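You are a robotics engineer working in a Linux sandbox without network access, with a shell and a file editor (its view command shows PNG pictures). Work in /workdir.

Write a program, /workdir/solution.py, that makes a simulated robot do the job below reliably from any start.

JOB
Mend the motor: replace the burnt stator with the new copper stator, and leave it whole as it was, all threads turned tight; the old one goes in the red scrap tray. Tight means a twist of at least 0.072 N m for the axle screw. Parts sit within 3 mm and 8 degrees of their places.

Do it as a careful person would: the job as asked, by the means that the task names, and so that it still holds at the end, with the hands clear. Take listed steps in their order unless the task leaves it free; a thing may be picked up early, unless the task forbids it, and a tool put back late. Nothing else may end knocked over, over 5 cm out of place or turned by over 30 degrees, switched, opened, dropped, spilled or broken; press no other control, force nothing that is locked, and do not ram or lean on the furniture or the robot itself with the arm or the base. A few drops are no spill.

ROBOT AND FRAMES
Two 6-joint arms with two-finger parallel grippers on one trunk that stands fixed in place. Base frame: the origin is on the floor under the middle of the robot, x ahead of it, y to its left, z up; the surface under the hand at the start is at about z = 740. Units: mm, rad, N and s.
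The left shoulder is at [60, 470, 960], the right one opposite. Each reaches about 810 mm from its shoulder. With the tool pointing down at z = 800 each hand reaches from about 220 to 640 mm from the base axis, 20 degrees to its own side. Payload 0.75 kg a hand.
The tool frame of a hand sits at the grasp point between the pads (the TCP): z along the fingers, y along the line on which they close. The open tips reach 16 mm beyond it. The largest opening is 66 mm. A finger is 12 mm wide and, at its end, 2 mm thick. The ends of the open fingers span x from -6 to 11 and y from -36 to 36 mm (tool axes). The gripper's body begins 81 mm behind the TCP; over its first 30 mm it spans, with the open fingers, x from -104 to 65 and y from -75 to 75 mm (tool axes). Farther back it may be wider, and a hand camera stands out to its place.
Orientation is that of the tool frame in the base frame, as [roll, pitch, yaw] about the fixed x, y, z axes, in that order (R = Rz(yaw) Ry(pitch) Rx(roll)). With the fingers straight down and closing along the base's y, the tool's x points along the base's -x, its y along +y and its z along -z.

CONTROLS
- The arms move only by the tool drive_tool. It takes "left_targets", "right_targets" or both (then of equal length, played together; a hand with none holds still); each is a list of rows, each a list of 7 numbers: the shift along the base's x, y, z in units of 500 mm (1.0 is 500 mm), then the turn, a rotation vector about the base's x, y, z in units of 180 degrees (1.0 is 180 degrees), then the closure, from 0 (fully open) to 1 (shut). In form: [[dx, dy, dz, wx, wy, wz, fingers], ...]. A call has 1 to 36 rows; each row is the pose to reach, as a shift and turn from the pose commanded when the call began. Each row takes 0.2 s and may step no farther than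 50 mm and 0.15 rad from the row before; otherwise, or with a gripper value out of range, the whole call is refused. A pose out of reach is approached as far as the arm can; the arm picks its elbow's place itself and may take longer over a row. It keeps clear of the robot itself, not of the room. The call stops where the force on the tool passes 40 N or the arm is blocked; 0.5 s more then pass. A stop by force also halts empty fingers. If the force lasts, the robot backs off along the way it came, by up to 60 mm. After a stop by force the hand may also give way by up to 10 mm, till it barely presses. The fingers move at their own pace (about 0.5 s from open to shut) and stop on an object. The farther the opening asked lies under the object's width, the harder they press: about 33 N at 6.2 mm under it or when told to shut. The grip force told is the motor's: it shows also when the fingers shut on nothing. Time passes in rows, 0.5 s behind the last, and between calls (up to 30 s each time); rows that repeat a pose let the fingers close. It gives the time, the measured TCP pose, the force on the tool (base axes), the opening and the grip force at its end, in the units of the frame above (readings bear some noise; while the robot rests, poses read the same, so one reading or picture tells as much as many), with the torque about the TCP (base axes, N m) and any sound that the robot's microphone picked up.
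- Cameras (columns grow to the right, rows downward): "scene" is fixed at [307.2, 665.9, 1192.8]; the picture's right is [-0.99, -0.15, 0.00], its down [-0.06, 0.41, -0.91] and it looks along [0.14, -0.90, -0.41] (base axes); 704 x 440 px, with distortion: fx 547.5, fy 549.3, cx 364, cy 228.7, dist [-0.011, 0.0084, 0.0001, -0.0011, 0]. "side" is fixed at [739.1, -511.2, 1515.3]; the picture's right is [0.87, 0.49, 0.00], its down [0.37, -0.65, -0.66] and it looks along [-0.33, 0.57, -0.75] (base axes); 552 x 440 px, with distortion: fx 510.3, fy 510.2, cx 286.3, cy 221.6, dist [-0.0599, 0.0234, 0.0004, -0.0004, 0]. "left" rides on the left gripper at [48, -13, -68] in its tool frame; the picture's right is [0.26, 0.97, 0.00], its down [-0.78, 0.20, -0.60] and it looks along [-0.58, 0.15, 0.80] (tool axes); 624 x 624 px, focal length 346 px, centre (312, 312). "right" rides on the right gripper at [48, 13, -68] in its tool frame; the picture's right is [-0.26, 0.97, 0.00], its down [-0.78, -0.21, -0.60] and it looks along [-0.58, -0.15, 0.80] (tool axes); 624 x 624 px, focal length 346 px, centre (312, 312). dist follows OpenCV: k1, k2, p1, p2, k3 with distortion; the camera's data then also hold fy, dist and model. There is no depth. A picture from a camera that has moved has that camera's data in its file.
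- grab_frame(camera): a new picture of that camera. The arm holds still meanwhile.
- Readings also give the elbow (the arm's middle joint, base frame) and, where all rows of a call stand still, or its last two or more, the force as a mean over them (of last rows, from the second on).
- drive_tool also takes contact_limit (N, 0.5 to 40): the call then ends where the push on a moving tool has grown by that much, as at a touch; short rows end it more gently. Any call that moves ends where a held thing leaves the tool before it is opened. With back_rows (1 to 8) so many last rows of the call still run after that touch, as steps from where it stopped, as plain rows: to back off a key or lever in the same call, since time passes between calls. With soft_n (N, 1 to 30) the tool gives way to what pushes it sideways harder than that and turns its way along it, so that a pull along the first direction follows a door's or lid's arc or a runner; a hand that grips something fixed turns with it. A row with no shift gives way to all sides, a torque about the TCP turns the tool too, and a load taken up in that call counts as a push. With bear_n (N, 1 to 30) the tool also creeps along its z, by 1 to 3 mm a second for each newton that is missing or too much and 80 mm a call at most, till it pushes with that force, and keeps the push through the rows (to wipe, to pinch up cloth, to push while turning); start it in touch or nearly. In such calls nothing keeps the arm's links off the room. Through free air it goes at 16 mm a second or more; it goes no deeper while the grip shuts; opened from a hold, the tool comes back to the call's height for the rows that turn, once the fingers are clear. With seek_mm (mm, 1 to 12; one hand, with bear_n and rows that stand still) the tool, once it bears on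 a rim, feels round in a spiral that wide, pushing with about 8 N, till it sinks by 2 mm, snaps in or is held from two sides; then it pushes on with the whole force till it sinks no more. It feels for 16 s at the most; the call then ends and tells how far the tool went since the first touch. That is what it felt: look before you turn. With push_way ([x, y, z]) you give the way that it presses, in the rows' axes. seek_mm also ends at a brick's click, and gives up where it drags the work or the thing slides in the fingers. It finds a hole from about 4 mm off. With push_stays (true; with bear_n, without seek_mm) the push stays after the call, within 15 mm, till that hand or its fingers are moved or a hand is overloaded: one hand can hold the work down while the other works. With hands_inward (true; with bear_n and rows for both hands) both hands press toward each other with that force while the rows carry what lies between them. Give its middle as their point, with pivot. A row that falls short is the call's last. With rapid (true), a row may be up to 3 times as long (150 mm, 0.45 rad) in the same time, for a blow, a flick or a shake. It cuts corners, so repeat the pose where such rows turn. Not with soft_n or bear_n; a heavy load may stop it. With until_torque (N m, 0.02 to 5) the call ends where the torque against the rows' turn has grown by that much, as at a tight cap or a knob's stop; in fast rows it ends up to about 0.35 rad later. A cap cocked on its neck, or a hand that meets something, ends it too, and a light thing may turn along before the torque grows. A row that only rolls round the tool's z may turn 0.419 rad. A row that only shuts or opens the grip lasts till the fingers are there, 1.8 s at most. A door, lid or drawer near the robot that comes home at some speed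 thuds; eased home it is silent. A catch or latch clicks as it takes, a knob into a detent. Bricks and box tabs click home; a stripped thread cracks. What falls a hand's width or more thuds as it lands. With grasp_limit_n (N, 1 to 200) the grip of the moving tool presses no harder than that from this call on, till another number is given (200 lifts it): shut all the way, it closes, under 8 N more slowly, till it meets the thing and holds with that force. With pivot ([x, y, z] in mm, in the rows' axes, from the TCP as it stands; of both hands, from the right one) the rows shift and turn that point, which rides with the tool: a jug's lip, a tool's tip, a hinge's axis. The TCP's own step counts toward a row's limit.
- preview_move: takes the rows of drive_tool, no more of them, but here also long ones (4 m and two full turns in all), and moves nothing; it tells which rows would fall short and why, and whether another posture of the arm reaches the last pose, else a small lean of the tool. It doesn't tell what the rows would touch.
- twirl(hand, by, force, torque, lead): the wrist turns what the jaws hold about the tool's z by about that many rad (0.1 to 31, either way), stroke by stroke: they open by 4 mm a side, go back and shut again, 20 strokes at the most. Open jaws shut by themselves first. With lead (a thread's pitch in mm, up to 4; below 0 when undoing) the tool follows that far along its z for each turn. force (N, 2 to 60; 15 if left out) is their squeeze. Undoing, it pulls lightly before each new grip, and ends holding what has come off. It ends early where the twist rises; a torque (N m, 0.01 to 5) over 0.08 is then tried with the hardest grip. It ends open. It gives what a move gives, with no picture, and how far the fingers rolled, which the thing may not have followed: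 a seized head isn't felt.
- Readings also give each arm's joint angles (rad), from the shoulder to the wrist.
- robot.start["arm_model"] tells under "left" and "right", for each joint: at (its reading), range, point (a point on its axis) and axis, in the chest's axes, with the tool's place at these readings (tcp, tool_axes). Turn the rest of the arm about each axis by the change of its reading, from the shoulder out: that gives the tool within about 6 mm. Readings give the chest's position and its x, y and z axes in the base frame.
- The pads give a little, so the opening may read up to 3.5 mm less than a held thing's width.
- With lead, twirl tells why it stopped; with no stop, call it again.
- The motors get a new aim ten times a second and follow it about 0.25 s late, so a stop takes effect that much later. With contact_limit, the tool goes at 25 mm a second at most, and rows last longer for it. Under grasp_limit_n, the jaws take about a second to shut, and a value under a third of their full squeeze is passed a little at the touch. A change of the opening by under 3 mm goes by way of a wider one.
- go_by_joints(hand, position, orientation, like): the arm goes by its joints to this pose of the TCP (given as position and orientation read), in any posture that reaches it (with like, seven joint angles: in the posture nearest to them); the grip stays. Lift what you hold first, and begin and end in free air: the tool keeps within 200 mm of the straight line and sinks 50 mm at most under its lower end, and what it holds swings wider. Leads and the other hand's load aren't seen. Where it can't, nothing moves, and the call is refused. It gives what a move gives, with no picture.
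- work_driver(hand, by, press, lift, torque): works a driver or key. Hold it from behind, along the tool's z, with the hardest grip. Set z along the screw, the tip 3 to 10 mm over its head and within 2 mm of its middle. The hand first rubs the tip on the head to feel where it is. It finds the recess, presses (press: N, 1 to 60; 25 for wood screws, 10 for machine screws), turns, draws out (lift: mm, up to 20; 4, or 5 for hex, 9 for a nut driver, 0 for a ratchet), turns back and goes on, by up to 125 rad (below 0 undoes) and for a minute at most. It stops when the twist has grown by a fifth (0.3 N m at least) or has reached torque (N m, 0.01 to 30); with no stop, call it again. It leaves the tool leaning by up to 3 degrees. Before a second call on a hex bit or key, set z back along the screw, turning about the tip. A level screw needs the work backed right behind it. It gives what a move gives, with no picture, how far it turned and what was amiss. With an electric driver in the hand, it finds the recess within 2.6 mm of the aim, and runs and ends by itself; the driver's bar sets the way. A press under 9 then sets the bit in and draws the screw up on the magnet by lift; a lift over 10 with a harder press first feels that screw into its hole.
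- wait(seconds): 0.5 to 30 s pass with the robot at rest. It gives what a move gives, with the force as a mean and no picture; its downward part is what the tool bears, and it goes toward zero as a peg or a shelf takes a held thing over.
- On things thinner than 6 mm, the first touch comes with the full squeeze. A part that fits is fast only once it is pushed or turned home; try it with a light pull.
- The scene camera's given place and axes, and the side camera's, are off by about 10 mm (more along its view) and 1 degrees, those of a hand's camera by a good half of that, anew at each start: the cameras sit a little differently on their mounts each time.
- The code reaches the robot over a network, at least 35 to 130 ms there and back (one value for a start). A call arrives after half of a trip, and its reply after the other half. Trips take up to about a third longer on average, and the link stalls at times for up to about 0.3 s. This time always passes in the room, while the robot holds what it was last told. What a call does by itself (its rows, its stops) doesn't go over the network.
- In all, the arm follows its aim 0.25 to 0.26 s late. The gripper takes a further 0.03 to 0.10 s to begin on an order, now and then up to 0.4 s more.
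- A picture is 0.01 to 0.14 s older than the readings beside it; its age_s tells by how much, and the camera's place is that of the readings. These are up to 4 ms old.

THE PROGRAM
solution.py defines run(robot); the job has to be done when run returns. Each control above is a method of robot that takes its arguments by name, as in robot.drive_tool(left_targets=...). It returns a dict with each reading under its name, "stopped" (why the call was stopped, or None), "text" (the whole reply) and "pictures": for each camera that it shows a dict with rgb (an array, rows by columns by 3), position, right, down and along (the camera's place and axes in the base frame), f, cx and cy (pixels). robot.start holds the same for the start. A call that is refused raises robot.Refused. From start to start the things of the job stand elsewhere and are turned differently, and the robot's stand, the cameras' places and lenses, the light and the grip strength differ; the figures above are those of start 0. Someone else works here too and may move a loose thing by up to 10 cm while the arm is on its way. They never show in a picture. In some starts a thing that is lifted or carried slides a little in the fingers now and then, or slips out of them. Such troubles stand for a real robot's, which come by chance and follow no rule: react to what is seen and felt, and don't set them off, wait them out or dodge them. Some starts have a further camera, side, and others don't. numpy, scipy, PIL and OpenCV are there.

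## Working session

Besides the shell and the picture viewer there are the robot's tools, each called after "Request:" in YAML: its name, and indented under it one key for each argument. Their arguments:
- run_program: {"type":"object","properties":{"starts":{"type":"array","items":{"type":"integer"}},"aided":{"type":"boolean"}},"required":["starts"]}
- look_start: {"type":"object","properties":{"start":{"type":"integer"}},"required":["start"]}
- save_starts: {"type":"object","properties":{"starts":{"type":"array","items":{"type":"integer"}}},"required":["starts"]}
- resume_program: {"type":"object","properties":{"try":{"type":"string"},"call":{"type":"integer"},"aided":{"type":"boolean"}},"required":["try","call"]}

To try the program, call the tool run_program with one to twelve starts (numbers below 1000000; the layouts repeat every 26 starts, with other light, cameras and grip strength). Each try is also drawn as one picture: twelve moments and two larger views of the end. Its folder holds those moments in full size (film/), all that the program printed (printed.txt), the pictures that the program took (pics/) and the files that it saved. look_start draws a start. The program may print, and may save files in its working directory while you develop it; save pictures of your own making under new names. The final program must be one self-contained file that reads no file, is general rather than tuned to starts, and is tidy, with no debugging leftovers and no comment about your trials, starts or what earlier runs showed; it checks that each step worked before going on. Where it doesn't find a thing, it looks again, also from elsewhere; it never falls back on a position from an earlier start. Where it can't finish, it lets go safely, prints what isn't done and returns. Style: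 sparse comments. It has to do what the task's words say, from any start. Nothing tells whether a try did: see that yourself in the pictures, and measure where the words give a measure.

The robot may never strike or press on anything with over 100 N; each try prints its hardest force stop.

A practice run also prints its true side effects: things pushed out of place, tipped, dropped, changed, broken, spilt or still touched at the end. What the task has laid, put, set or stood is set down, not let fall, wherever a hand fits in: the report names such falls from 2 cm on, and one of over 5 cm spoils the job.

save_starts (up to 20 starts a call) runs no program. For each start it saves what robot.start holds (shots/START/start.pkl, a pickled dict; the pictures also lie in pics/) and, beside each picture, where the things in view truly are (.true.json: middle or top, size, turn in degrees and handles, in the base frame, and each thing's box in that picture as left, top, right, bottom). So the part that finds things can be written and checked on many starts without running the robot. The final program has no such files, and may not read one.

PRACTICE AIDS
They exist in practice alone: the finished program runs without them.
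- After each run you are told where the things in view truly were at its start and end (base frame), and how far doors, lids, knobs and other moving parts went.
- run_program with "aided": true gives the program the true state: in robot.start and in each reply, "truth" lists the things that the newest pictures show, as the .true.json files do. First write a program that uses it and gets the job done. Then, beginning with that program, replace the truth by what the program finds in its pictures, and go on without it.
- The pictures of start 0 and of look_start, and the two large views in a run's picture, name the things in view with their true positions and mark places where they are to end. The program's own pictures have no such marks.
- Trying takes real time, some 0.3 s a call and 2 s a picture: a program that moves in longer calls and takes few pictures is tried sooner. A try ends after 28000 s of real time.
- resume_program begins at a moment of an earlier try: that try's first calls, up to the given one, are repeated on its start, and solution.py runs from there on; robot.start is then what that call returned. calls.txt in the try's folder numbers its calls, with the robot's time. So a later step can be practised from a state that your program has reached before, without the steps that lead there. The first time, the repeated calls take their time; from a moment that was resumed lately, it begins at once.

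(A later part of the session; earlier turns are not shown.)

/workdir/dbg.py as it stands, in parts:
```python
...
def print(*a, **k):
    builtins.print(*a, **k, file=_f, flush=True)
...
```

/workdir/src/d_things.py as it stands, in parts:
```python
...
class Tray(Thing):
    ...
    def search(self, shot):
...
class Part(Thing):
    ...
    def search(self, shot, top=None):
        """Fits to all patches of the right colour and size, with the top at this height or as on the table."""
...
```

```bash
cd /workdir; python3 - <<'EOF'
import glob,re,os
rows=[]
for f in sorted(glob.glob('runs/0[2-6]*/out.txt')):
    t=open(f).read()
    i=t.find('STEP 9')
    if i<0: continue
    s=t[i:]
    rises=re.findall(r'#\d+ screw (-?[\d.]+)',s)
    b=t[t.find('STEP 8'):i]
    lowers=re.findall(r'lower (\w+)',b)
    fit=re.search(r'fit screw m\S+ s\S+ n\d+ (\[.*?\])',s)
    print(f.split('/')[1], ''.join(x[0] for x in lowers), ' '.join(rises[:5]), fit and fit.group(1))
EOF
```

```text
031_start1   None
037_start6   None
038_start0  5.34 4.46 3.76 2.62 2.35 [ 0.43 -0.05 76.64]
038_start14  4.26 3.87 3.05 2.09 1.23 [ 0.06 -0.09 75.56]
038_start2  4.59 4.27 4.05 3.28 2.67 [-0.21  0.64 75.89]
038_start25  5.33 4.27 3.59 3.47 2.18 [-0.02 -0.37 76.63]
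040_start12 T 4.53 4.24 3.50 2.86 2.18 [-0.1   0.35 75.83]
040_start16 T 9.06 4.79 4.17 3.09 2.54 [-3.39 -1.98 80.36]
040_start3 T 4.51 3.86 3.29 3.82 3.28 [-0.18 -0.02 75.81]
040_start4 T 9.01 3.73 3.11 2.35 1.73 [-3.76  0.99 80.31]
040_start7 T 8.51 4.38 3.57 3.18 2.06 [-2.52 -2.7  79.81]
040_start8 T 5.29 4.62 4.10 2.87 2.11 [ 0.25 -0.2  76.59]
040_start9 T 5.13 4.35 3.49 2.60 2.60 [ 0.13 -0.15 76.43]
041_start10 T 4.69 4.20 3.18 1.75 2.08 [ 0.1  -0.33 75.99]
041_start11 T 5.15 4.52 3.86 3.07 3.14 [ 0.17 -0.51 76.45]
041_start13 T 9.39 3.88 3.52 2.56 1.60 [-2.08 -1.96 80.69]
041_start15 FT 5.07 4.03 3.03 2.01 1.76 [ 0.01 -0.3  76.37]
041_start17 T 5.09 3.98 3.41 2.80 1.55 [ 0.16 -0.08 76.39]
041_start23 T 5.17 4.97 3.95 3.23 2.37 [ 0.34  0.06 76.47]
041_start24 T 4.95 4.27 3.52 3.02 1.94 [ 0.21 -0.08 76.25]
041_start5 T 5.07 3.95 3.57 2.04 1.70 [ 0.2  -0.09 76.37]
044_start20 T 5.54 4.17 3.94 2.65 2.45 [ 0.26 -0.12 76.84]
044_start26 T 9.87 6.10 5.23 3.77 3.93 [-2.35 -3.6  81.17]
044_start28 T  None
044_start30 T 5.76 4.47 3.70 3.26 2.78 [-0.18  0.01 77.06]
044_start33 T  None
044_start34 FT 9.19 7.77 [-3.5   0.48 80.49]
046_start33   None
047_start28   None
049_start35 FT 4.88 3.90 2.87 1.61 1.55 [ 0.13 -0.19 76.18]
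049_start36 TT 4.23 3.78 2.47 1.84 1.68 [-0.03 -0.46 75.53]
049_start38  9.60 5.33 4.25 3.36 2.81 [ 2.03  4.74 80.9 ]
049_start41  5.83 5.00 4.57 3.94 2.72 [-0.02  0.07 77.13]
050_start104 T 4.86 3.91 3.32 2.49 1.46 [ 0.34 -0.05 76.16]
050_start106 T 3.58 2.70 2.18 1.56 1.76 [-0.08  0.12 74.88]
050_start107 T 4.53 5.11 4.33 3.60 2.19 [-0.02  0.11 75.83]
050_start108 T 4.38 4.12 2.81 2.15 1.68 [-0.12 -0.19 75.68]
050_start109 T 4.96 3.22 3.32 3.29 2.19 [ 0.06 -0.15 76.26]
050_start111 T 4.97 3.92 3.19 2.48 1.97 [-0.09  0.2  76.27]
050_start114 T 4.09 3.76 2.60 2.22 1.69 [ 0.11 -0.31 75.39]
050_start115 T 5.17 3.95 3.36 3.01 2.04 [ 0.18  0.32 76.47]
051_start116 T  None
051_start117 T 4.42 4.65 4.10 2.68 2.25 [ 0.12 -0.04 75.72]
051_start118 FFT 5.42 4.88 3.54 3.79 3.11 [ 0.38  0.17 76.72]
051_start119 FT 5.39 4.78 2.64 3.10 1.76 [ 0.06  0.24 76.69]
051_start121 T 10.28 [-0.02  0.02 81.58]
051_start123 T 10.12 5.46 4.78 3.83 3.33 [ 4.76  3.04 81.42]
052_start124 T 4.05 3.53 2.72 1.45 1.11 [-0.12 -0.23 75.35]
052_start125 FT 9.24 8.35 4.68 3.87 3.82 [-3.57 -1.21 80.54]
052_start126 T 4.75 3.86 3.16 2.33 1.71 [-0.09 -0.26 76.05]
052_start127 FT 3.92 4.94 3.88 4.17 2.64 [ 0.14  0.28 75.22]
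052_start128 T 9.27 4.58 4.12 3.26 3.02 [-1.85 -3.65 80.57]
052_start129 T 4.37 4.09 3.16 2.85 2.40 [ 0.01 -0.66 75.67]
052_start130 T 4.90 4.51 3.28 2.20 1.40 [-0.02 -0.32 76.2 ]
052_start131 T 4.44 3.64 2.39 1.76 1.32 [ 0.13 -0.44 75.74]
055_start11 T 4.28 3.33 2.87 2.85 1.96 [ 0.08 -0.43 75.58]
055_start132 T 9.24 4.64 2.63 2.77 1.90 [ 1.58 -0.16 80.54]
055_start133 T 5.60 4.56 3.70 3.05 1.83 [ 0.27 -0.1  76.9 ]
055_start136 T 4.28 4.42 3.89 2.76 2.45 [ 0.07 -0.17 75.58]
055_start137 T 4.25 3.61 2.74 1.95 1.29 [-0.07 -0.11 75.55]
055_start140 T 4.85 4.62 4.23 3.60 3.10 [ 0.27  0.12 76.15]
055_start141 T 5.14 4.38 3.24 2.32 2.24 [-0.02  0.13 76.44]
055_start144 T 4.40 3.21 2.79 2.48 1.61 [ 0.12  0.12 75.7 ]
056_start138 T 4.53 3.70 2.94 2.06 1.12 [ 0.06 -0.15 75.83]
056_start142 T 4.65 3.92 3.65 2.25 1.46 [-0.04 -0.32 75.95]
056_start143 T 5.14 4.64 3.14 2.78 3.38 [ 0.13  0.08 76.44]
056_start146 T 3.31 3.42 2.41 1.82 0.85 [-0.21  0.12 74.61]
056_start147 T 5.40 4.57 2.76 2.22 1.59 [ 0.16 -0.27 76.7 ]
056_start148 T 4.98 4.20 3.54 2.60 2.13 [ 0.25  0.03 76.28]
056_start149 T 10.97 8.64 3.40 5.66 5.24 [-2.89  0.91 82.27]
058_start145 T 4.44 4.08 3.53 2.16 1.80 [ 0.1  -0.19 75.74]
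058_start157 T 4.55 4.17 3.52 2.56 1.74 [-0.01 -0.21 75.85]
058_start161 FFT 4.85 3.58 3.28 2.35 1.29 [ 0.14  0.44 76.15]
058_start167 FFT 8.54 3.73 4.63 3.81 3.29 [-3.96  0.51 79.84]
058_start168 T 6.04 5.37 4.72 3.86 3.23 [ 0.2   0.65 77.34]
058_start171 T 5.07 4.42 3.89 2.87 2.55 [ 0.01  0.43 76.37]
061_start162 FFT 5.42 4.12 3.96 2.96 3.32 [ 0.3  -0.   76.72]
061_start170 T 4.54 3.87 3.23 3.37 1.58 [ 0.1  -0.23 75.84]
061_start173 T 4.74 4.00 3.74 2.06 1.49 [-0.13  0.12 76.04]
061_start175 T 8.92 4.06 3.43 3.01 2.12 [-3.82 -1.68 80.22]
061_start177 T 8.82 4.15 3.50 2.92 2.41 [-2.72 -2.91 80.12]
061_start179 T 4.72 3.95 3.28 2.57 1.11 [ 0.33  0.2  76.02]
061_start185 T 4.59 3.50 2.39 2.03 0.82 [-0.02 -0.18 75.89]
061_start192 T 3.19 2.51 2.03 1.30 1.60 [-0.03 -0.31 74.49]
```

```bash
cd /workdir; cat dev/common.py; cat dev/x_near.py; ls dev; cat src/b_edges.py | head -150
```

```text
import glob,pickle,sys,json,os
import numpy as np
for f in sorted(glob.glob('/workdir/src/*.py')): exec(compile(open(f).read(),f,'exec'))
np.set_printoptions(precision=2,suppress=True,linewidth=190)
def start(n): return pickle.load(open('/workdir/shots/%d/start.pkl'%n,'rb'))
def chain(n,hand='right'):
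    d=start(n); return Chain(d['arm_model'][hand],np.array(d['chest position']))
def truth(n):
    t={}
    for f in glob.glob('/workdir/shots/%d/pics/*.true.json'%n):
        for x in json.load(open(f))['things']: t[x['name']]=x
    return t
def rundir(run):
    if run=='-': return sorted(glob.glob('/workdir/runs/*'))[-1]
    g=glob.glob('/workdir/runs/'+run) or glob.glob('/workdir/runs/'+run+'*'); return sorted(g)[0]
def log(run):
    d=rundir(run); L=pickle.load(open(d+'/log.pkl','rb'))
    F=sorted((f for f in glob.glob(d+'/pics/*.png') if not os.path.basename(f).startswith('000') and 'scene' not in f),key=lambda f:int(os.path.basename(f).split('_')[0]))
    if L and 'rgb' not in L[0]:
        for e,f in zip(L[::-1],F[::-1]): e['file']=f
        if len(F)!=len(L): print('pictures',len(F),'log',len(L))
    return L
def shot_of(d):
    if 'rgb' in d:
        s=Shot(dict(rgb=d['rgb'],f=345.6,cx=312,cy=312),d['R'],d['t'],white_balance(d)); s.covered=np.unpackbits(d['covered']).reshape(624,624); return s
    j=json.load(open(d['file'][:-4]+'.json'))
    s=Shot(dict(rgb=cv2.imread(d['file'])[...,::-1],f=j['f'],cx=j['cx'],cy=j['cy']),d['R'],d['t'],d['balance']); cover_fingers(s,*d['pose'],d['w']); s.q=d['q']; return s
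def nice(s,gamma=.7): return (255*(np.clip(s.image,0,255)/255.)**gamma).astype(np.uint8)
def crop(s,c,half,size=300,marks=(),text=''):
    x0,y0=np.asarray(c)-half; k=size/(2*half); M=np.array([[k,0,-x0*k],[0,k,-y0*k]])
    im=cv2.warpAffine(nice(s),M,(size,size),flags=cv2.INTER_CUBIC)
    for u in marks: cv2.circle(im,tuple(np.round((u-[x0,y0])*k).astype(int).tolist()),1 if size>=400 else 0,(0,255,0),-1)
    cv2.putText(im,text,(3,14),0,.45,(255,255,0),1); return im
def sheet(ims,cols,name='/workdir/m.png'):
    ims=list(ims)
    while len(ims)%cols: ims.append(ims[0]*0)
    cv2.imwrite(name,np.vstack([np.hstack(ims[i:i+cols]) for i in range(0,len(ims),cols)])[...,::-1])
def rel(d,name):
    m=np.array(d['motor'] if 'motor' in d else d['truth']['rotor bell'][0])*[1,1,0]+[0,0,750]; return np.array(d['truth'][name][0])-m
MAX_CALLS=500
def near(self):
    part, arm, b = self.copper, self.right, self.bench
    for rel in (np.pi, np.pi*.6, -np.pi*.6):
        if part.t is None: self.hunt(part)
        self.inspect(part)
        keep = part.R, part.t
        for d in np.arange(50, 130, 4):
            place = np.r_[(b.driver + d * spin(arm.outward(b.driver) + rel)[:, 0])[:2], TABLE]
            if b.room[b.cell(place)] < part.radius + 4 or min(b.beside(place, s) for s in b.solids((part,))) < part.radius + 4: continue
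            part.R, part.t = np.eye(3), place + part.height * UP
            cost, yaw, lean = _best_grasp(self, arm, part)
            part.R, part.t = keep
            if cost < np.inf: break
        else: continue
        print('NEAR', rel, d, place, cost, yaw, lean)
        lean0 = self.lean; self.lean = lean
        try: self.take(arm, part)
        finally: self.lean = lean0
        self.look(arm)
        cost, pl, R = self.best_set_down(arm, place + grid((4, 4, 0), 4), np.zeros(9))
        if cost == np.inf:
            self.park(arm, arm); continue
        self.travel(arm, self.standing(arm, pl, R) + 40 * UP, R)
        print('SET', self.set_down(arm, pl, R), SPY.known.get('yellow screwdriver'))
        self.rest(arm)
        self.attempt(lambda: (self.hunt(part), self.fetch(part)))
        print('FETCHED', SPY.known.get('yellow screwdriver'))
        self.park(arm, arm)
_best_grasp = lambda self, arm, part: min((4 * abs(lean) + self.costs(arm, *self.grasp(part, yaw, lean), part.opening, (part,))[0], yaw, lean) for lean in np.arange(self.lean, .65, .1) for yaw in np.arange(12) * np.pi / 6)
Job.near = near
Job.steps = lambda self: [('survey', self.survey), ('level', self.level), ('near', self.near)]
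b1.py
b2.py
b3.py
c1.py
c2.py
c_arm_old.py
common.py
core0.py
d1.py
ed.py
final_062.py
fsheet.py
g1.py
g2.py
g3.py
g4.pkl
g4.py
g5.py
g6.pkl
g6.py
g7.pkl
g7.py
g8.py
h1.pkl
h1.py
h2.py
h3.py
holder.py
k1.py
k2.py
k3.py
kin.py
ld.py
lint.py
map.py
mv.py
pin.py
r1.py
r2.py
reachmap.py
shape.py
sheet.py
solution_045.py
src_037
src_042
src_050
src_056
src_061
stat.py
t1.py
t10.py
t11.py
t12.py
t13.py
t14.py
t15.py
t16.py
t2.py
t3.py
t4.py
t5.py
t6.py
t7.py
t8.py
t9.py
tr.py
v1.py
v2.py
v3.py
v4.py
v5.py
v6.py
x_near.py
x_seek.py
x_slip.py
x_washer.py


# Hue and its spread, then ranges of saturation and value, once the table's colour has been brought to TEAL.
TEAL = vec(90, 143, 143)
COLOURS = {'table': (180, 13, (.24, .52), (45, 400)), 'blue': (211, 16, (.6, 1), (35, 400)),
           'red': (357, 13, (.45, 1), (30, 400)), 'copper': (24, 14, (.35, 1), (60, 400)),
           'yellow': (48, 12, (.5, 1), (70, 400)), 'dark': (0, 180, (0, .6), (0, 58)),
           'brass': (44, 14, (.36, 1), (55, 400)), 'black': (0, 180, (0, 1), (-1, 36))}


def disc(radius):
    return cv2.getStructuringElement(cv2.MORPH_ELLIPSE, (2 * radius + 1,) * 2)


def white_balance(picture):
    rgb = np.asarray(picture['rgb'])[..., :3].astype(np.float32)
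    h, s, v = cv2.split(cv2.cvtColor(rgb, cv2.COLOR_RGB2HSV))
    table = (np.abs(h - 180) < 28) & (s > .2) & (s < .6) & (v > 50)
    return TEAL / np.median(rgb[table], 0) if table.mean() > .05 else np.ones(3)


def sample(image, p):
    p = np.asarray(p, np.float32)
    flat = p.reshape(-1, p.shape[-2], 2)
    out = cv2.remap(image, flat[..., 0], flat[..., 1], cv2.INTER_LINEAR, borderMode=cv2.BORDER_REPLICATE)
    return out.reshape(p.shape[:-1] + image.shape[2:])


class Shot:
    """A picture with the place (t) and axes (R) of its camera; covered marks what the hand hides."""

    def __init__(self, picture, R=None, t=None, balance=1.):
        self.image = (np.asarray(picture['rgb'])[..., :3] * balance).astype(np.float32)
        self.f = vec(picture['f'], picture.get('fy', picture['f']))
        self.c = vec(picture['cx'], picture['cy']) - .5
        self.R = orthonormal(np.stack([picture[k] for k in ('right', 'down', 'along')], 1)) if R is None else R
        self.t = np.array(picture['position'], float) if t is None else t
        self.covered = np.zeros(self.image.shape[:2], np.uint8)

    def redrawn(self, image):
        shot = copy.copy(self)
        shot.image = image
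        return shot

    def greyness(self):
        """The picture as bare metal shows in it: light and even, whatever the shading."""
        return self.redrawn(np.dstack([255 * self.image.min(2) / (self.image.max(2) + 20), .2 * self.image.mean(2)]))

    def project(self, P):
        X = (P - self.t) @ self.R
        return X[..., :2] / np.maximum(X[..., 2:], 1) * self.f + self.c

    def ray(self, p):
        u = (np.asarray(p, float) - self.c) / self.f
        return np.concatenate([u, np.ones_like(u[..., :1])], -1) @ self.R.T

    def drop(self, p, z):
        d = self.ray(p)
        return self.t + d * ((z - self.t[2]) / np.minimum(d[..., 2:], -1e-3))

    def sees(self, p, margin=5):
        h, w = self.covered.shape
        i = np.clip(np.rint(p), 0, [w - 1, h - 1]).astype(int)
        return (p > margin).all(-1) & (p < [w - margin, h - margin]).all(-1) & (self.covered[i[..., 1], i[..., 0]] == 0)

    @lru_cache(2)
    def coloured(self, name):
        h, s, v = cv2.split(cv2.cvtColor(cv2.GaussianBlur(self.image, (0, 0), .8), cv2.COLOR_RGB2HSV))
        hue, spread, saturation, value = COLOURS[name]
        mask = (np.abs(wrap(h - hue, 360)) <= spread) & (s >= saturation[0]) & (s <= saturation[1])
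        return (mask & (v > value[0]) & (v < value[1]) & (self.covered == 0)).astype(np.float32)

    def share(self, name, P, unseen=0.):
        """How many of the points in view have this colour, as a share."""
        p = self.project(P)
        seen = self.sees(p)
        return float(sample(self.coloured(name), p)[seen].mean()) if seen.sum() > len(p) / 4 else unseen

    def blobs(self, name, z, join=3):
        """Patches of a colour, as places on the plane at z with their areas in square mm."""
        mask = cv2.morphologyEx(self.coloured(name), cv2.MORPH_CLOSE, disc(join)).astype(np.uint8)
        for contour in cv2.findContours(mask, cv2.RETR_EXTERNAL, cv2.CHAIN_APPROX_NONE)[0]:
            if len(contour) > 16 and (unit(self.ray(contour[:, 0]))[:, 2] < -.35).all():
                hull = self.drop(cv2.convexHull(contour)[:, 0], z)[:, :2].astype(np.float32)
                m = cv2.moments(hull)
                if m['m00'] > 20:
                    yield vec(m['m10'] / m['m00'], m['m01'] / m['m00'], z), m['m00'], hull

    def across(self, P, T):
        """Image points and outward normals of edge points P that run anticlockwise along T."""
        p = self.project(P)
        d = unit(self.project(P + .01 * T) - p)
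        return p, np.stack([-d[..., 1], d[..., 0]], -1)

    @lru_cache(1)
    def slopes(self):
        g = cv2.GaussianBlur(np.sqrt(self.image + 8), (0, 0), 1.3)
        return [cv2.Sobel(g, cv2.CV_32F, a, 1 - a, scale=.125) for a in (1, 0)]

    def contrast(self, p, n):
        gx, gy = self.slopes()
        return np.linalg.norm(sample(gx, p) * n[..., :1] + sample(gy, p) * n[..., 1:], axis=-1)

    def edges(self, p, n, reach):
        """Offset along n and strength of the sharpest edge near each p."""
        s = np.arange(-reach - 3, reach + 3.01, .5)
        profile = sample(self.image, p[:, None] + s[:, None] * n[:, None])
        d = 2 * np.linalg.norm(gaussian_filter1d(profile, 1.6, axis=1, order=1), axis=2)
        peak = (d[:, 6:-6] >= d[:, 5:-7]) & (d[:, 6:-6] >= d[:, 7:-5])
        rank = np.where(peak, np.sqrt(d[:, 6:-6]) / (1 + .5 * (s[6:-6] / reach) ** 2), 0)
        i, k = np.arange(len(p)), rank.argmax(1) + 6
        bend = np.minimum(d[i, k - 1] - 2 * d[i, k] + d[i, k + 1], -1e-6)
        return s[k] + np.clip(.25 * (d[i, k - 1] - d[i, k + 1]) / bend, -.5, .5), d[i, k] * peak.any(1)


class Fit:
    def __init__(self, R, t, share, count, information):
        self.R, self.t, self.share, self.count, self.information = R, t, share, count, information
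        self.match = 0.

    def score(self):
        return self.match + self.share + self.count / 200


def fit_outline(shot, outline, R, t, prior, reaches=(4, 2.5, 1.5, 1.5), centre=None):
    """Pose (R, t) that lays outline(camera place in the thing's frame) on the picture's edges.

    prior holds the standard deviations of shift and turn about centre (the first guess if left out)."""
    R0, t0 = (R, t) if centre is None else centre
    stiff = np.diag(1 / np.asarray(prior, float) ** 2) if np.ndim(prior) == 1 else prior
    share, count, information = 0., 0, np.zeros((6, 6))
    for reach in reaches:
        P, T = outline((shot.t - t) @ R)
        p, n = shot.across(P @ R.T + t, T @ R.T)
        seen = shot.sees(p)
        if seen.sum() < 8:
            return Fit(R, t, 0., 0, np.zeros((6, 6)))
        P, p, n = P[seen], p[seen], n[seen]
        offset, strength = shot.edges(p, n, reach)
        goal, found = p + offset[:, None] * n, strength > 2
        for scale in (reach / 2, reach / 3, reach / 4, reach / 4):
            W = P @ R.T + t
            X = (W - shot.t) @ shot.R
            e = ((X[:, :2] / X[:, 2:] * shot.f + shot.c - goal) * n).sum(1)
            m = n * shot.f / X[:, 2:]
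            g = np.c_[m, -(m * X[:, :2]).sum(1) / X[:, 2]] @ shot.R.T
            A = np.c_[g, np.cross(W - t, g)]
            weight = found / (1 + (e / scale) ** 2) ** 1.5 * min(1, 25 / len(e)) / scale ** 2
            information = A.T @ (A * weight[:, None])
            x = -np.linalg.solve(information + stiff, A.T @ (weight * e) + stiff @ np.r_[t - t0, rotvec(R @ R0.T)])
```

```bash
cd /workdir; for r in 040_start16 040_start4 044_start34 051_start121 052_start125 055_start132 056_start149 061_start175 061_start177; do echo == $r; awk '/STEP 9/{f=1} f' runs/$r/out.txt | grep -v shift | head -14 | cut -c1-190; done
```

```text
== 040_start16
STEP 9 turn the screw tight: call 283, 502 s, real 1402 s
    #287 travel right 3 [ 0.  0. 99.] yaw -160 lean 0 miss [ 1. -0.  2.]
      #290 fit screw NONE [ 0.   0.  75.3] 
      #290 fit screw m0.74 s0.84 n27 [-3.39 -1.98 80.36] d [-3.39 -1.98  0.06] [ 0. -0.] y-0.0 
    #290 screw 9.06 TRUE [-2. -1. 70.] y36 t21 (0) TRUE [ 0.  0. 62.] y-90 t0 (0)
      land True 6 at [-4.81 -2.48 84.6 ] miss [0.15 0.8  0.45] [0.1 0.1 0.4] sag [  1. -19. -10.  -0.   4.   4.]
    pinch True 7 w 7.6 [-4.46 -1.98 84.65] [2.4, 2.7, 7.0] grip 33.1 TRUE [ 0.  0. 42.] y-90 t0 (0)
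    twist True 2.59 of 2.60 [-2.87 -0.78 86.56] w 7.6 F [0.3, 0.3, -2.2] T [0.02, -0.17, 0.04]
      #301 fit screw m0.92 s0.81 n26 [ 0.13  0.04 76.09] d [0.13 0.04 0.79] [ 0. -0.] y-0.0 
    #301 screw 4.79 TRUE [ 0.  0. 66.] y71 t0 (0) TRUE [-1.  0. 62.] y-92 t0 (0)
    likeness 0.392
      land True 2 at [-1.29 -0.45 84.6 ] miss [ 0.57 -0.12  0.03] [-0.2 -0.3  0.1] sag [  0. -19.  -9.   0.   5.   3.]
    pinch True 3 w 7.9 [-1.11 -0.27 83.93] [-4.1, -2.1, 3.3] grip 33.3 TRUE [ 0.  0. 42.] y-90 t0 (0)
    twist True 2.59 of 2.60 [-0.71 -0.77 83.12] w 7.9 F [4.5, 2.2, -2.7] T [0.06, -0.18, 0.02]
== 040_start4
STEP 9 turn the screw tight: call 257, 476 s, real 1334 s
    #261 travel right 3 [ 0.  0. 99.] yaw -163 lean 0 miss [-1.  0.  1.]
      #264 fit screw NONE [ 0.   0.  75.3] 
      #264 fit screw m0.82 s0.84 n27 [-3.76  0.99 80.31] d [-3.76  0.99  0.01] [ 0.  -0.1] y-0.0 
    #264 screw 9.01 TRUE [-2.  1. 70.] y-179 t20 (0) TRUE [ 0.  0. 62.] y-90 t0 (0)
      land True 1 at [-5.21  0.59 84.6 ] miss [ 0.98 -0.28 -0.19] [ 0.  -0.1  0.4] sag [  1. -21.  -7.  -1.   0.   2.]
    pinch True 2 w 7.8 [-4.54 -0.69 83.79] [-3.8, -0.8, 2.7] grip 22.9 TRUE [ 0. -1. 42.] y-90 t0 (0)
    twist True 2.59 of 2.60 [-1.32 -2.03 84.6 ] w 6.6 F [3.4, 0.5, -1.4] T [0.16, -0.21, 0.0]
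      #270 fit screw m0.82 s0.84 n27 [ 0.04 -0.19 75.03] d [ 0.04 -0.19 -0.27] [ 0. -0.] y-0.0 
    #270 screw 3.73 TRUE [ 0.  0. 66.] y-139 t0 (0) TRUE [-1.  0. 62.] y-90 t0 (0)
    likeness 0.518
      land True 1 at [-1.41 -0.58 84.6 ] miss [ 0.49 -0.11  0.9 ] [-0.1  0.1  0. ] sag [  1. -22.  -5.  -1.  -2.   2.]
    pinch True 2 w 8.1 [-1.12 -0.29 85.1 ] [-3.1, -1.1, 3.8] grip 23.0 TRUE [ 0.  0. 42.] y-90 t0 (0)
    twist True 2.59 of 2.60 [-0.82 -1.19 84.89] w 8.1 F [0.8, 0.3, -3.0] T [0.06, -0.12, 0.01]
== 044_start34
STEP 9 turn the screw tight: call 372, 518 s, real 896 s
    #376 travel right 3 [ 0.  0. 99.] yaw -165 lean 0 miss [ 1.  2. 12.]
      #379 fit screw NONE [ 0.   0.  75.3] 
      #379 fit screw m0.78 s0.69 n22 [-3.5   0.48 80.49] d [-3.5   0.48  0.19] [-0. -0.] y0.0 
    #379 screw 9.19 TRUE [-3.  0. 68.] y-26 t22 (0) TRUE [-2.  0. 64.] y-100 t14 (0)
      land False 6 at [-4.96  0.12 86.6 ] miss [0.42 1.05 3.11] [ 0.2 -0.2 -0.1] sag [  2. -24. -10.  -1.   3.   3.]
    pinch False 6 w 25.4 [-4.54  1.17 89.71] [0.4, -0.6, 3.0] grip 0.1 TRUE [ 1.  0. 42.] y-90 t0 (0)
      #388 fit screw NONE [ 0.   0.  75.3] 
      #388 fit screw m0.77 s0.62 n20 [-4.22  0.35 79.07] d [-4.22  0.35 -1.23] [-0.1 -0.1] y0.0 
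    #388 screw 7.77 TRUE [-3.  0. 68.] y-26 t22 (0) TRUE [-2.  0. 64.] y-100 t14 (0)
      land True 6 at [-5.68 -0.   86.6 ] miss [-0.2   0.31  1.23] [ 0.2  0.  -0.2] sag [  0. -21. -11.   0.   3.   1.]
    pinch True 7 w 7.8 [-5.4  -0.9  87.39] [-6.4, -3.2, 2.2] grip 24.0 TRUE [ 1.  0. 42.] y-90 t0 (0)
    twist True 2.59 of 2.60 [-7.6   3.39 88.5 ] w 7.9 F [3.5, 3.2, 0.6] T [-0.03, 0.07, 0.03]
      #399 fit screw NONE [ 0.   0.  75.3] 
== 051_start121
STEP 9 turn the screw tight: call 324, 438 s, real 678 s
    #327 travel right 2 [ 0.  0. 99.] yaw -151 lean 0 miss [-1.  0.  2.]
      #330 fit screw m0.37 s0.44 n14 [-0.02  0.02 81.58] d [-0.02  0.02  6.28] [-0.  0.] y-0.0 
    #330 screw 10.28 TRUE [-2. -2. 68.] y38 t25 (0) TRUE [-1. -1. 64.] y-79 t13 (0)
      land True 1 at [-1.33 -0.71 86.6 ] miss [ 0.1  -0.91  0.84] [-0.2 -0.1  0.2] sag [  1. -22.  -9.  -0.   3.   1.]
    pinch True 2 w 7.1 [-1.42 -0.12 87.55] [-5.6, -2.9, 3.1] grip 33.0 TRUE [ 0.  0. 42.] y-91 t0 (0)
  #333 454s drive_tool {} stopped in row 8 (right hand): the held thing left the tool; the commanded pose is now the measured one []
    twist False -0.95 of 2.60 [-0.12  1.18 88.36] w 0.0 F [4.6, 5.0, 0.6] T [-0.17, 0.09, 0.03]
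    #338 travel right 4 [ 0.  0. 99.] yaw 98 lean 0 miss [-0. -1. -1.]
      #341 fit screw NONE [ 0.   0.  75.3] 
      #341 fit screw NONE [ 0.   0.  80.3] 
the washer doesn't hold the screw over the axle; trying again
  HUNT washer [ 0.  0. 67.]
    #345 travel right 1 [-22. -20. 120.] yaw 42 lean 0 miss [-0.  0.  0.]
== 052_start125
STEP 9 turn the screw tight: call 258, 368 s, real 504 s
    #262 travel right 3 [ 0.  0. 99.] yaw -145 lean 0 miss [0. 1. 1.]
      #265 fit screw NONE [ 0.   0.  75.3] 
      #265 fit screw m0.78 s0.97 n31 [-3.57 -1.21 80.54] d [-3.57 -1.21  0.24] [ 0.1 -0.1] y-0.0 
    #265 screw 9.24 TRUE [-2.  0. 70.] y30 t22 (0) TRUE [ 0.  1. 62.] y-89 t0 (0)
      land True 1 at [-4.83 -2.02 86.6 ] miss [ 0.77 -0.28 -0.56] [-0.1 -0.2 -0.1] sag [  0. -22. -10.   1.   1.  -1.]
    pinch True 2 w 8.3 [-3.96 -2.51 85.84] [-4.8, -6.3, 1.7] grip 28.4 TRUE [ 0.  0. 42.] y-90 t0 (0)
    twist True 2.59 of 2.60 [-1.93 -1.44 87.32] w 7.6 F [-2.3, -3.1, -2.1] T [0.3, -0.17, 0.01]
      #271 fit screw NONE [ 0.   0.  75.3] 
      #271 fit screw m0.72 s0.66 n21 [ 0.37  4.46 79.65] d [ 0.37  4.46 -0.65] [ 0. -0.] y-0.0 
    #271 screw 8.35 TRUE [ 0.  2. 70.] y70 t21 (0) TRUE [ 0.  0. 62.] y-91 t0 (0)
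    likeness 0.342
      land True 3 at [-0.9   3.66 86.6 ] miss [-0.14  0.65  0.3 ] [0.2 0.1 0. ] sag [  0. -21.  -9.   0.   2.  -1.]
    pinch True 4 w 8.5 [-0.76  3.5  85.96] [-1.2, -1.2, 2.3] grip 28.1 TRUE [ 0.  0. 42.] y-90 t0 (0)
== 055_start132
STEP 9 turn the screw tight: call 272, 380 s, real 537 s
    #276 travel right 3 [ 0.  0. 99.] yaw -148 lean 0 miss [0. 1. 2.]
      #279 fit screw NONE [ 0.   0.  75.3] 
      #279 fit screw m0.33 s0.50 n16 [ 1.58 -0.16 80.54] d [ 1.58 -0.16  0.24] [-0.  0.] y-0.0 
    #279 screw 9.24 TRUE [ 0. -2. 70.] y34 t21 (0) TRUE [-1.  0. 62.] y-90 t0 (0)
      land True 4 at [ 0.25 -0.85 86.6 ] miss [-0.66  0.46 -0.74] [-0.  0. -0.] sag [  1. -24.  -7.  -0.   2.   1.]
    pinch True 5 w 7.8 [-0.74 -1.   84.22] [-8.5, -9.0, 0.4] grip 33.3 TRUE [ 0.  0. 42.] y-90 t0 (0)
    twist True 2.58 of 2.60 [-0.14 -1.53 83.82] w 7.9 F [3.6, 3.3, -3.3] T [-0.01, -0.09, 0.11]
      #288 fit screw m0.90 s0.61 n19 [ 0.3  -0.51 75.94] d [ 0.3  -0.51  0.64] [-0.1  0. ] y-0.0 
    #288 screw 4.64 TRUE [ 0.  0. 65.] y84 t0 (0) TRUE [ 0.  0. 62.] y-176 t0 (0)
    likeness 0.261
      land True 2 at [-1.04 -1.19 86.6 ] miss [ 0.2 -0.4  0.4] [ 0.   0.1 -0. ] sag [  1. -25.  -7.  -1.   1.   1.]
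    pinch True 3 w 7.9 [-1.15 -1.13 86.54] [2.6, 4.5, 5.0] grip 33.1 TRUE [ 0.  0. 42.] y-90 t0 (0)
    twist True 2.59 of 2.60 [-0.36 -1.76 85.92] w 7.9 F [11.5, 13.2, 2.4] T [-0.1, 0.21, -0.02]
== 056_start149
STEP 9 turn the screw tight: call 266, 382 s, real 543 s
    #270 travel right 3 [ 0.  0. 99.] yaw -152 lean 0 miss [ 0.  1. -1.]
      #273 fit screw NONE [ 0.   0.  75.3] 
      #273 fit screw m0.71 s0.88 n28 [-2.89  0.91 82.27] d [-2.89  0.91  1.97] [-0.   0.1] y-0.0 
    #273 screw 10.97 TRUE [-2.  0. 70.] y30 t18 (0) TRUE [ 0.  0. 62.] y-89 t0 (0)
      land True 4 at [-4.27  0.31 86.6 ] miss [-0.89 -0.56  0.13] [-0.1  0.  -0.2] sag [ -0. -21.  -9.   2.   1.  -1.]
    pinch True 5 w 7.9 [-5.15 -0.15 85.13] [2.1, 2.0, 3.6] grip 33.1 TRUE [ 0.  0. 42.] y-89 t0 (0)
    twist True 2.59 of 2.60 [-1.84 -1.38 87.46] w 7.9 F [0.0, -1.1, 0.2] T [-0.09, -0.04, 0.05]
      #282 fit screw NONE [ 0.   0.  75.3] 
      #282 fit screw m0.75 s0.75 n24 [ 3.94 -0.14 79.94] d [ 3.94 -0.14 -0.36] [ 0.1 -0. ] y-0.0 
    #282 screw 8.64 TRUE [ 2.  0. 70.] y79 t19 (0) TRUE [ 0.  0. 62.] y-101 t0 (0)
    likeness 0.203
      land True 2 at [ 2.56 -0.72 86.6 ] miss [-0.09 -0.84 -0.35] [ 0.1 -0.3  0.2] sag [ -1. -19. -13.   3.   5.  -0.]
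    pinch True 3 w 7.9 [ 2.67 -2.16 85.44] [4.2, 2.8, 4.4] grip 32.8 TRUE [ 0.  0. 42.] y-89 t0 (0)
== 061_start175
STEP 9 turn the screw tight: call 246, 363 s, real 637 s
    #250 travel right 3 [ 0.  0. 99.] yaw -152 lean 0 miss [-1. -1. -1.]
      #253 fit screw NONE [ 0.   0.  75.3] 
      #253 fit screw m0.78 s0.84 n27 [-3.82 -1.68 80.22] d [-3.82 -1.68 -0.08] [0.1 0. ] y0.0 
    #253 screw 8.92 TRUE [-2. -1. 70.] y-53 t23 (0) TRUE [ 0.  0. 62.] y-89 t0 (0)
      land True 1 at [-5.2  -2.28 86.6 ] miss [-0.01 -0.67  0.1 ] [-0.2  0.1  0.2] sag [  1. -21. -10.  -0.   3.   3.]
    pinch True 2 w 7.6 [-4.71 -2.76 86.31] [2.7, 2.9, 4.1] grip 24.6 TRUE [ 0.  0. 42.] y-90 t0 (0)
    twist True 2.59 of 2.60 [-3.51 -1.18 88.53] w 7.6 F [5.6, 5.0, 0.4] T [-0.08, -0.05, 0.02]
      #259 fit screw m0.82 s0.81 n26 [ 0.2  -0.03 75.36] d [ 0.2  -0.03  0.06] [-0.  0.] y0.0 
    #259 screw 4.06 TRUE [ 0.  0. 66.] y-10 t0 (0) TRUE [ 0.  0. 62.] y-91 t0 (0)
    likeness 0.471
      land True 2 at [-1.18 -0.62 86.6 ] miss [0.22 0.34 0.34] [ 0.2 -0.3 -0. ] sag [  1. -19. -12.  -0.   6.   1.]
    pinch True 3 w 7.6 [-1.06 -0.17 86.54] [-2.0, -1.1, 4.2] grip 24.8 TRUE [ 0.  0. 42.] y-90 t0 (0)
    twist True 2.59 of 2.60 [-0.56 -0.48 85.94] w 7.6 F [-3.8, -4.1, -6.1] T [0.17, -0.17, 0.0]
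== 061_start177
STEP 9 turn the screw tight: call 262, 387 s, real 673 s
    #266 travel right 3 [ 0.  0. 99.] yaw -145 lean 0 miss [ 1. -0.  1.]
      #269 fit screw NONE [ 0.   0.  75.3] 
      #269 fit screw m0.78 s0.91 n29 [-2.72 -2.91 80.12] d [-2.72 -2.91 -0.18] [ 0.1 -0. ] y0.0 
    #269 screw 8.82 TRUE [-1. -1. 70.] y36 t20 (0) TRUE [ 0.  0. 62.] y-90 t0 (0)
      land True 4 at [-3.98 -3.72 86.6 ] miss [0.34 0.15 0.63] [-0.  -0.   0.1] sag [  0. -21.  -9.  -0.   1.   1.]
    pinch True 5 w 7.2 [-3.35 -4.18 86.7 ] [-3.0, -3.1, 4.4] grip 28.1 TRUE [ 1.  0. 42.] y-90 t0 (0)
    twist True 2.59 of 2.60 [-2.33 -1.9  88.2 ] w 8.1 F [3.9, 5.0, -1.2] T [0.12, -0.11, 0.02]
      #278 fit screw m0.89 s0.62 n20 [ 0.19 -0.2  75.45] d [ 0.19 -0.2   0.15] [0. 0.] y0.0 
    #278 screw 4.15 TRUE [ 0.  0. 66.] y78 t0 (0) TRUE [ 0. -1. 62.] y-90 t0 (0)
    likeness 0.536
      land True 1 at [-1.08 -1.   86.6 ] miss [ 0.27 -0.02  0.76] [ 0.1 -0.2  0. ] sag [  0. -20.  -9.   0.   2.   1.]
    pinch True 2 w 7.9 [-0.92 -0.83 87.06] [1.8, 3.9, 6.6] grip 28.0 TRUE [ 1.  0. 42.] y-90 t0 (0)
    twist True 2.59 of 2.60 [-0.32 -1.04 86.64] w 7.9 F [-0.6, -1.2, -4.8] T [-0.08, -0.1, 0.03]
```

```bash
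cd /workdir; sed -n 150,200p src/b_edges.py; cat src/a_geom.py | sed -n 1,200p; cat dev/x_washer.py; cat dev/ed.py
```

```text
            x = -np.linalg.solve(information + stiff, A.T @ (weight * e) + stiff @ np.r_[t - t0, rotvec(R @ R0.T)])
            R, t = rot(x[3:]) @ R, t + x[:3]
        good = found & (np.abs(e) < .9)
        share, count = good.mean(), int(good.sum())
    return Fit(R, t, share, count, information)


def best_shift(shot, outline, R, t, shifts):
    """Of the given shifts of a thing, the one that shows most contrast along its outline."""
    P, T = outline((shot.t - t) @ R)
    every = max(1, len(P) // 90)
    p, n = shot.across((P[::every] @ R.T + t)[None] + shifts[:, None], (T[::every] @ R.T)[None])
    seen = shot.sees(p)
    score = (np.tanh(shot.contrast(p, n) / .5) * seen).sum(1) / (seen.sum(1) + .15 * p.shape[1])
    return t + shifts[score.argmax()], score.max()


def grid(half, step):
    axes = [np.arange(-np.floor(h / step), np.floor(h / step) + .5) * step for h in half]
    return np.stack(np.meshgrid(*axes, indexing='ij'), -1).reshape(-1, len(half))


def ring(radius, z, count=72):
    a = np.linspace(0, 2 * np.pi, count, endpoint=False)
    return np.c_[radius * np.cos(a), radius * np.sin(a), z + 0 * a], np.c_[-np.sin(a), np.cos(a), 0 * a]


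def frame(a, b, z, count=30):
    corners = np.array([[a, -b, z], [a, b, z], [-a, b, z], [-a, -b, z]])
    sides = np.roll(corners, -1, 0) - corners
    P = corners[:, None] + np.linspace(.04, .96, count)[:, None] * sides[:, None]
    return P.reshape(-1, 3), np.repeat(unit(sides), count, 0)


def segment(a, b, count=3):
    a, b = vec(*a), vec(*b)
    return np.linspace(a, b, count), np.tile(unit(b - a), (count, 1))


def around(P, count):
    return np.vstack([np.asarray(P, float) @ spin(2 * np.pi * i / count).T for i in range(count)])


def repeated(edge, count):
    return around(edge[0], count), around(edge[1], count)


def turned_away(edge, eye):
    """Edge points whose side wall the eye can't see, so that they lie on the silhouette."""
    P, T = edge
    return (np.cross(T, UP) * (eye - P)).sum(1) < 0
"""Replace the burnt stator of the lift motor: strip the axle, swap the stator, rebuild, tighten."""
import copy
from functools import lru_cache

import cv2
import numpy as np
from scipy.ndimage import gaussian_filter1d
from scipy.spatial.transform import Rotation

UP = np.array([0., 0., 1.])
DOWN = np.diag([-1., 1., -1.])
JOINTS = [0, 1, 3, 4, 5, 6]


class Trouble(Exception):
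    pass


def vec(*v):
    return np.array(v, float)


def norm(v):
    return float(np.linalg.norm(v))


def unit(v):
    return v / (np.linalg.norm(v, axis=-1, keepdims=True) + 1e-12)


def rot(v):
    return Rotation.from_rotvec(v).as_matrix()


def rotvec(R):
    return Rotation.from_matrix(R).as_rotvec()


def spin(angle):
    return rot([0, 0, angle])


def orthonormal(R):
    u, _, v = np.linalg.svd(R)
    return u @ v


def between(a, b):
    """The least turn that takes direction a to b."""
    axis = np.cross(a, b)
    return unit(axis) * np.arctan2(norm(axis), a @ b)


def tilt(R):
    return float(np.arccos(np.clip(abs(R[2, 2]), 0, 1)))


def levelled(R):
    return rot(between(R[:, 2], UP * np.sign(R[2, 2]))) @ R


def azimuth(v):
    return float(np.arctan2(v[1], v[0]))


def wrap(a, period=2 * np.pi):
    return (a + period / 2) % period - period / 2


def facing(yaw, lean=0.):
    """Tool axes with the fingers down, the camera looking toward yaw and the tips swung that way by lean."""
    return spin(yaw) @ rot([0, -lean, 0]) @ DOWN


def heading_of(R):
    return azimuth(np.cross(R[:, 1], UP))


class Chain:
    def __init__(self, model, chest):
        self.at = np.array(model['at'])[JOINTS]
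        self.limits = np.array(model['range'])[JOINTS]
        self.points = np.array(model['point'])[JOINTS] + chest
        self.axes = unit(np.array(model['axis'])[JOINTS])
        self.tcp = np.array(model['tcp']) + chest
        self.R = orthonormal(np.array(model['tool_axes']).T)
        self.shoulder = self.points[1]
        upper, self.forearm = self.points[2] - self.shoulder, norm(self.points[4] - self.points[2])
        self.upper = norm(upper)
        self.hand = norm(self.tcp - self.points[4])
        lowest = rot(self.axes[1] * (self.limits[1, 1] - self.at[1])) @ upper
        self.lowest_elbow = norm(lowest[:2]), lowest[2]

    def forward(self, q):
        R, t, axes, points = np.eye(3), np.zeros(3), [], []
        turns = Rotation.from_rotvec(self.axes * (q - self.at)[:, None]).as_matrix()
        for axis, point, Q in zip(self.axes, self.points, turns):
            axes.append(R @ axis)
            points.append(R @ point + t)
            t = t + R @ (point - Q @ point)
            R = R @ Q
        p = R @ self.tcp + t
        return p, R @ self.R, np.vstack([np.cross(axes, p - np.array(points)).T, np.transpose(axes)])

    def inverse(self, p, R, q):
        q = np.array(q, float)
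        for _ in range(40):
            p0, R0, J = self.forward(q)
            step = np.linalg.lstsq(J, np.r_[p - p0, rotvec(R @ R0.T)], rcond=None)[0]
            q += step / max(1, np.abs(step).max() / .3)
            q[2] = max(q[2], .3)
            if np.abs(step).max() < 1e-6:
                break
        return q

    def slack(self, p, R):
        """How much farther the wrist could go from the shoulder at this tool pose."""
        wrist, (elbow_r, elbow_z) = p - self.hand * R[..., 2] - self.shoulder, self.lowest_elbow
        r, z = np.linalg.norm(wrist[..., :2], axis=-1), wrist[..., 2]
        from_elbow = np.where(z * elbow_r > r * elbow_z, np.hypot(r, z) - self.upper, np.hypot(r - elbow_r, z - elbow_z))
        return self.forearm - from_elbow

    def wrist(self, p, R):
        """The sine of the wrist's downward bend, and how far it is rolled, at these tool places."""
        reach = p - self.hand * R[:, 2] - self.shoulder
        far, across = np.linalg.norm(reach, axis=-1, keepdims=True), unit(np.cross(UP, reach))
        cos = np.clip((self.forearm ** 2 + far ** 2 - self.upper ** 2) / (2 * self.forearm * far), -1, 1)
        axis = np.cross(cos * reach + np.sqrt(1 - cos ** 2) * np.cross(across, reach), R[:, 2]) / far
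        return (axis * across).sum(-1), np.arccos(np.clip(unit(axis) @ R[:, 1], -1, 1))
import random
RNG = random.Random(int(time.time() * 1e6) % 1000003 + os.getpid())
MAX_TROUBLES, MAX_CALLS = 12, 600
def sabotage(self, kind):
    arm, w = self.right, self.washer
    w.R, w.t = np.eye(3), w.seat * UP
    self.take(arm, w)
    if kind == 0:
        self.park(arm, arm)
    else:
        a = RNG.uniform(0, 6.28); off = spin(a)[:, 0] * (RNG.uniform(2, 4) if kind == 1 else RNG.uniform(5, 10))
        R = arm.R; p = off + (w.seat + 3) * UP - R @ arm.held[1]
        arm.land(p + 14 * UP, R, 1, 2, 2); arm.move(p, R, step=3); self.release(arm)
    arm.look(); print('SABOTAGE', kind, SPY.true('washer'), SPY.true('axle screw'))
    w.R, w.t = np.eye(3), w.seat * UP
def mend(self):
    self.put_on(self.washer); self.over_screw(-ROLL); print('MENDED', SPY.true('washer'), SPY.true('axle screw'))
_steps = Job.steps
def steps(self):
    s = _steps(self); self.sabotage, self.mend = None, None
    out = s[:3]
    for k in RNG.sample([0, 1, 2], 3):
        out += [('sabotage', lambda k=k: sabotage(self, k)), ('mend', lambda: mend(self))]
    return out + s[-1:]
Job.steps = steps
def sub(f,a,b,n=1):
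    f='/workdir/'+f if '/' in f or f.endswith('.py') else __import__('glob').glob('/workdir/src/'+f+'*')[0]
    s=open(f).read(); assert s.count(a)==n or (n==0 and a in s),(f,s.count(a),a); open(f,'w').write(s.replace(a,b))
def cut(f,a,b,new=''):
    f='/workdir/'+f if '/' in f or f.endswith('.py') else __import__('glob').glob('/workdir/src/'+f+'*')[0]
    s=open(f).read(); assert s.count(a)==1,(f,s.count(a),a); i=s.index(a); j=len(s) if b is None else s.index(b,i+1); open(f,'w').write(s[:i]+new+s[j:])
```

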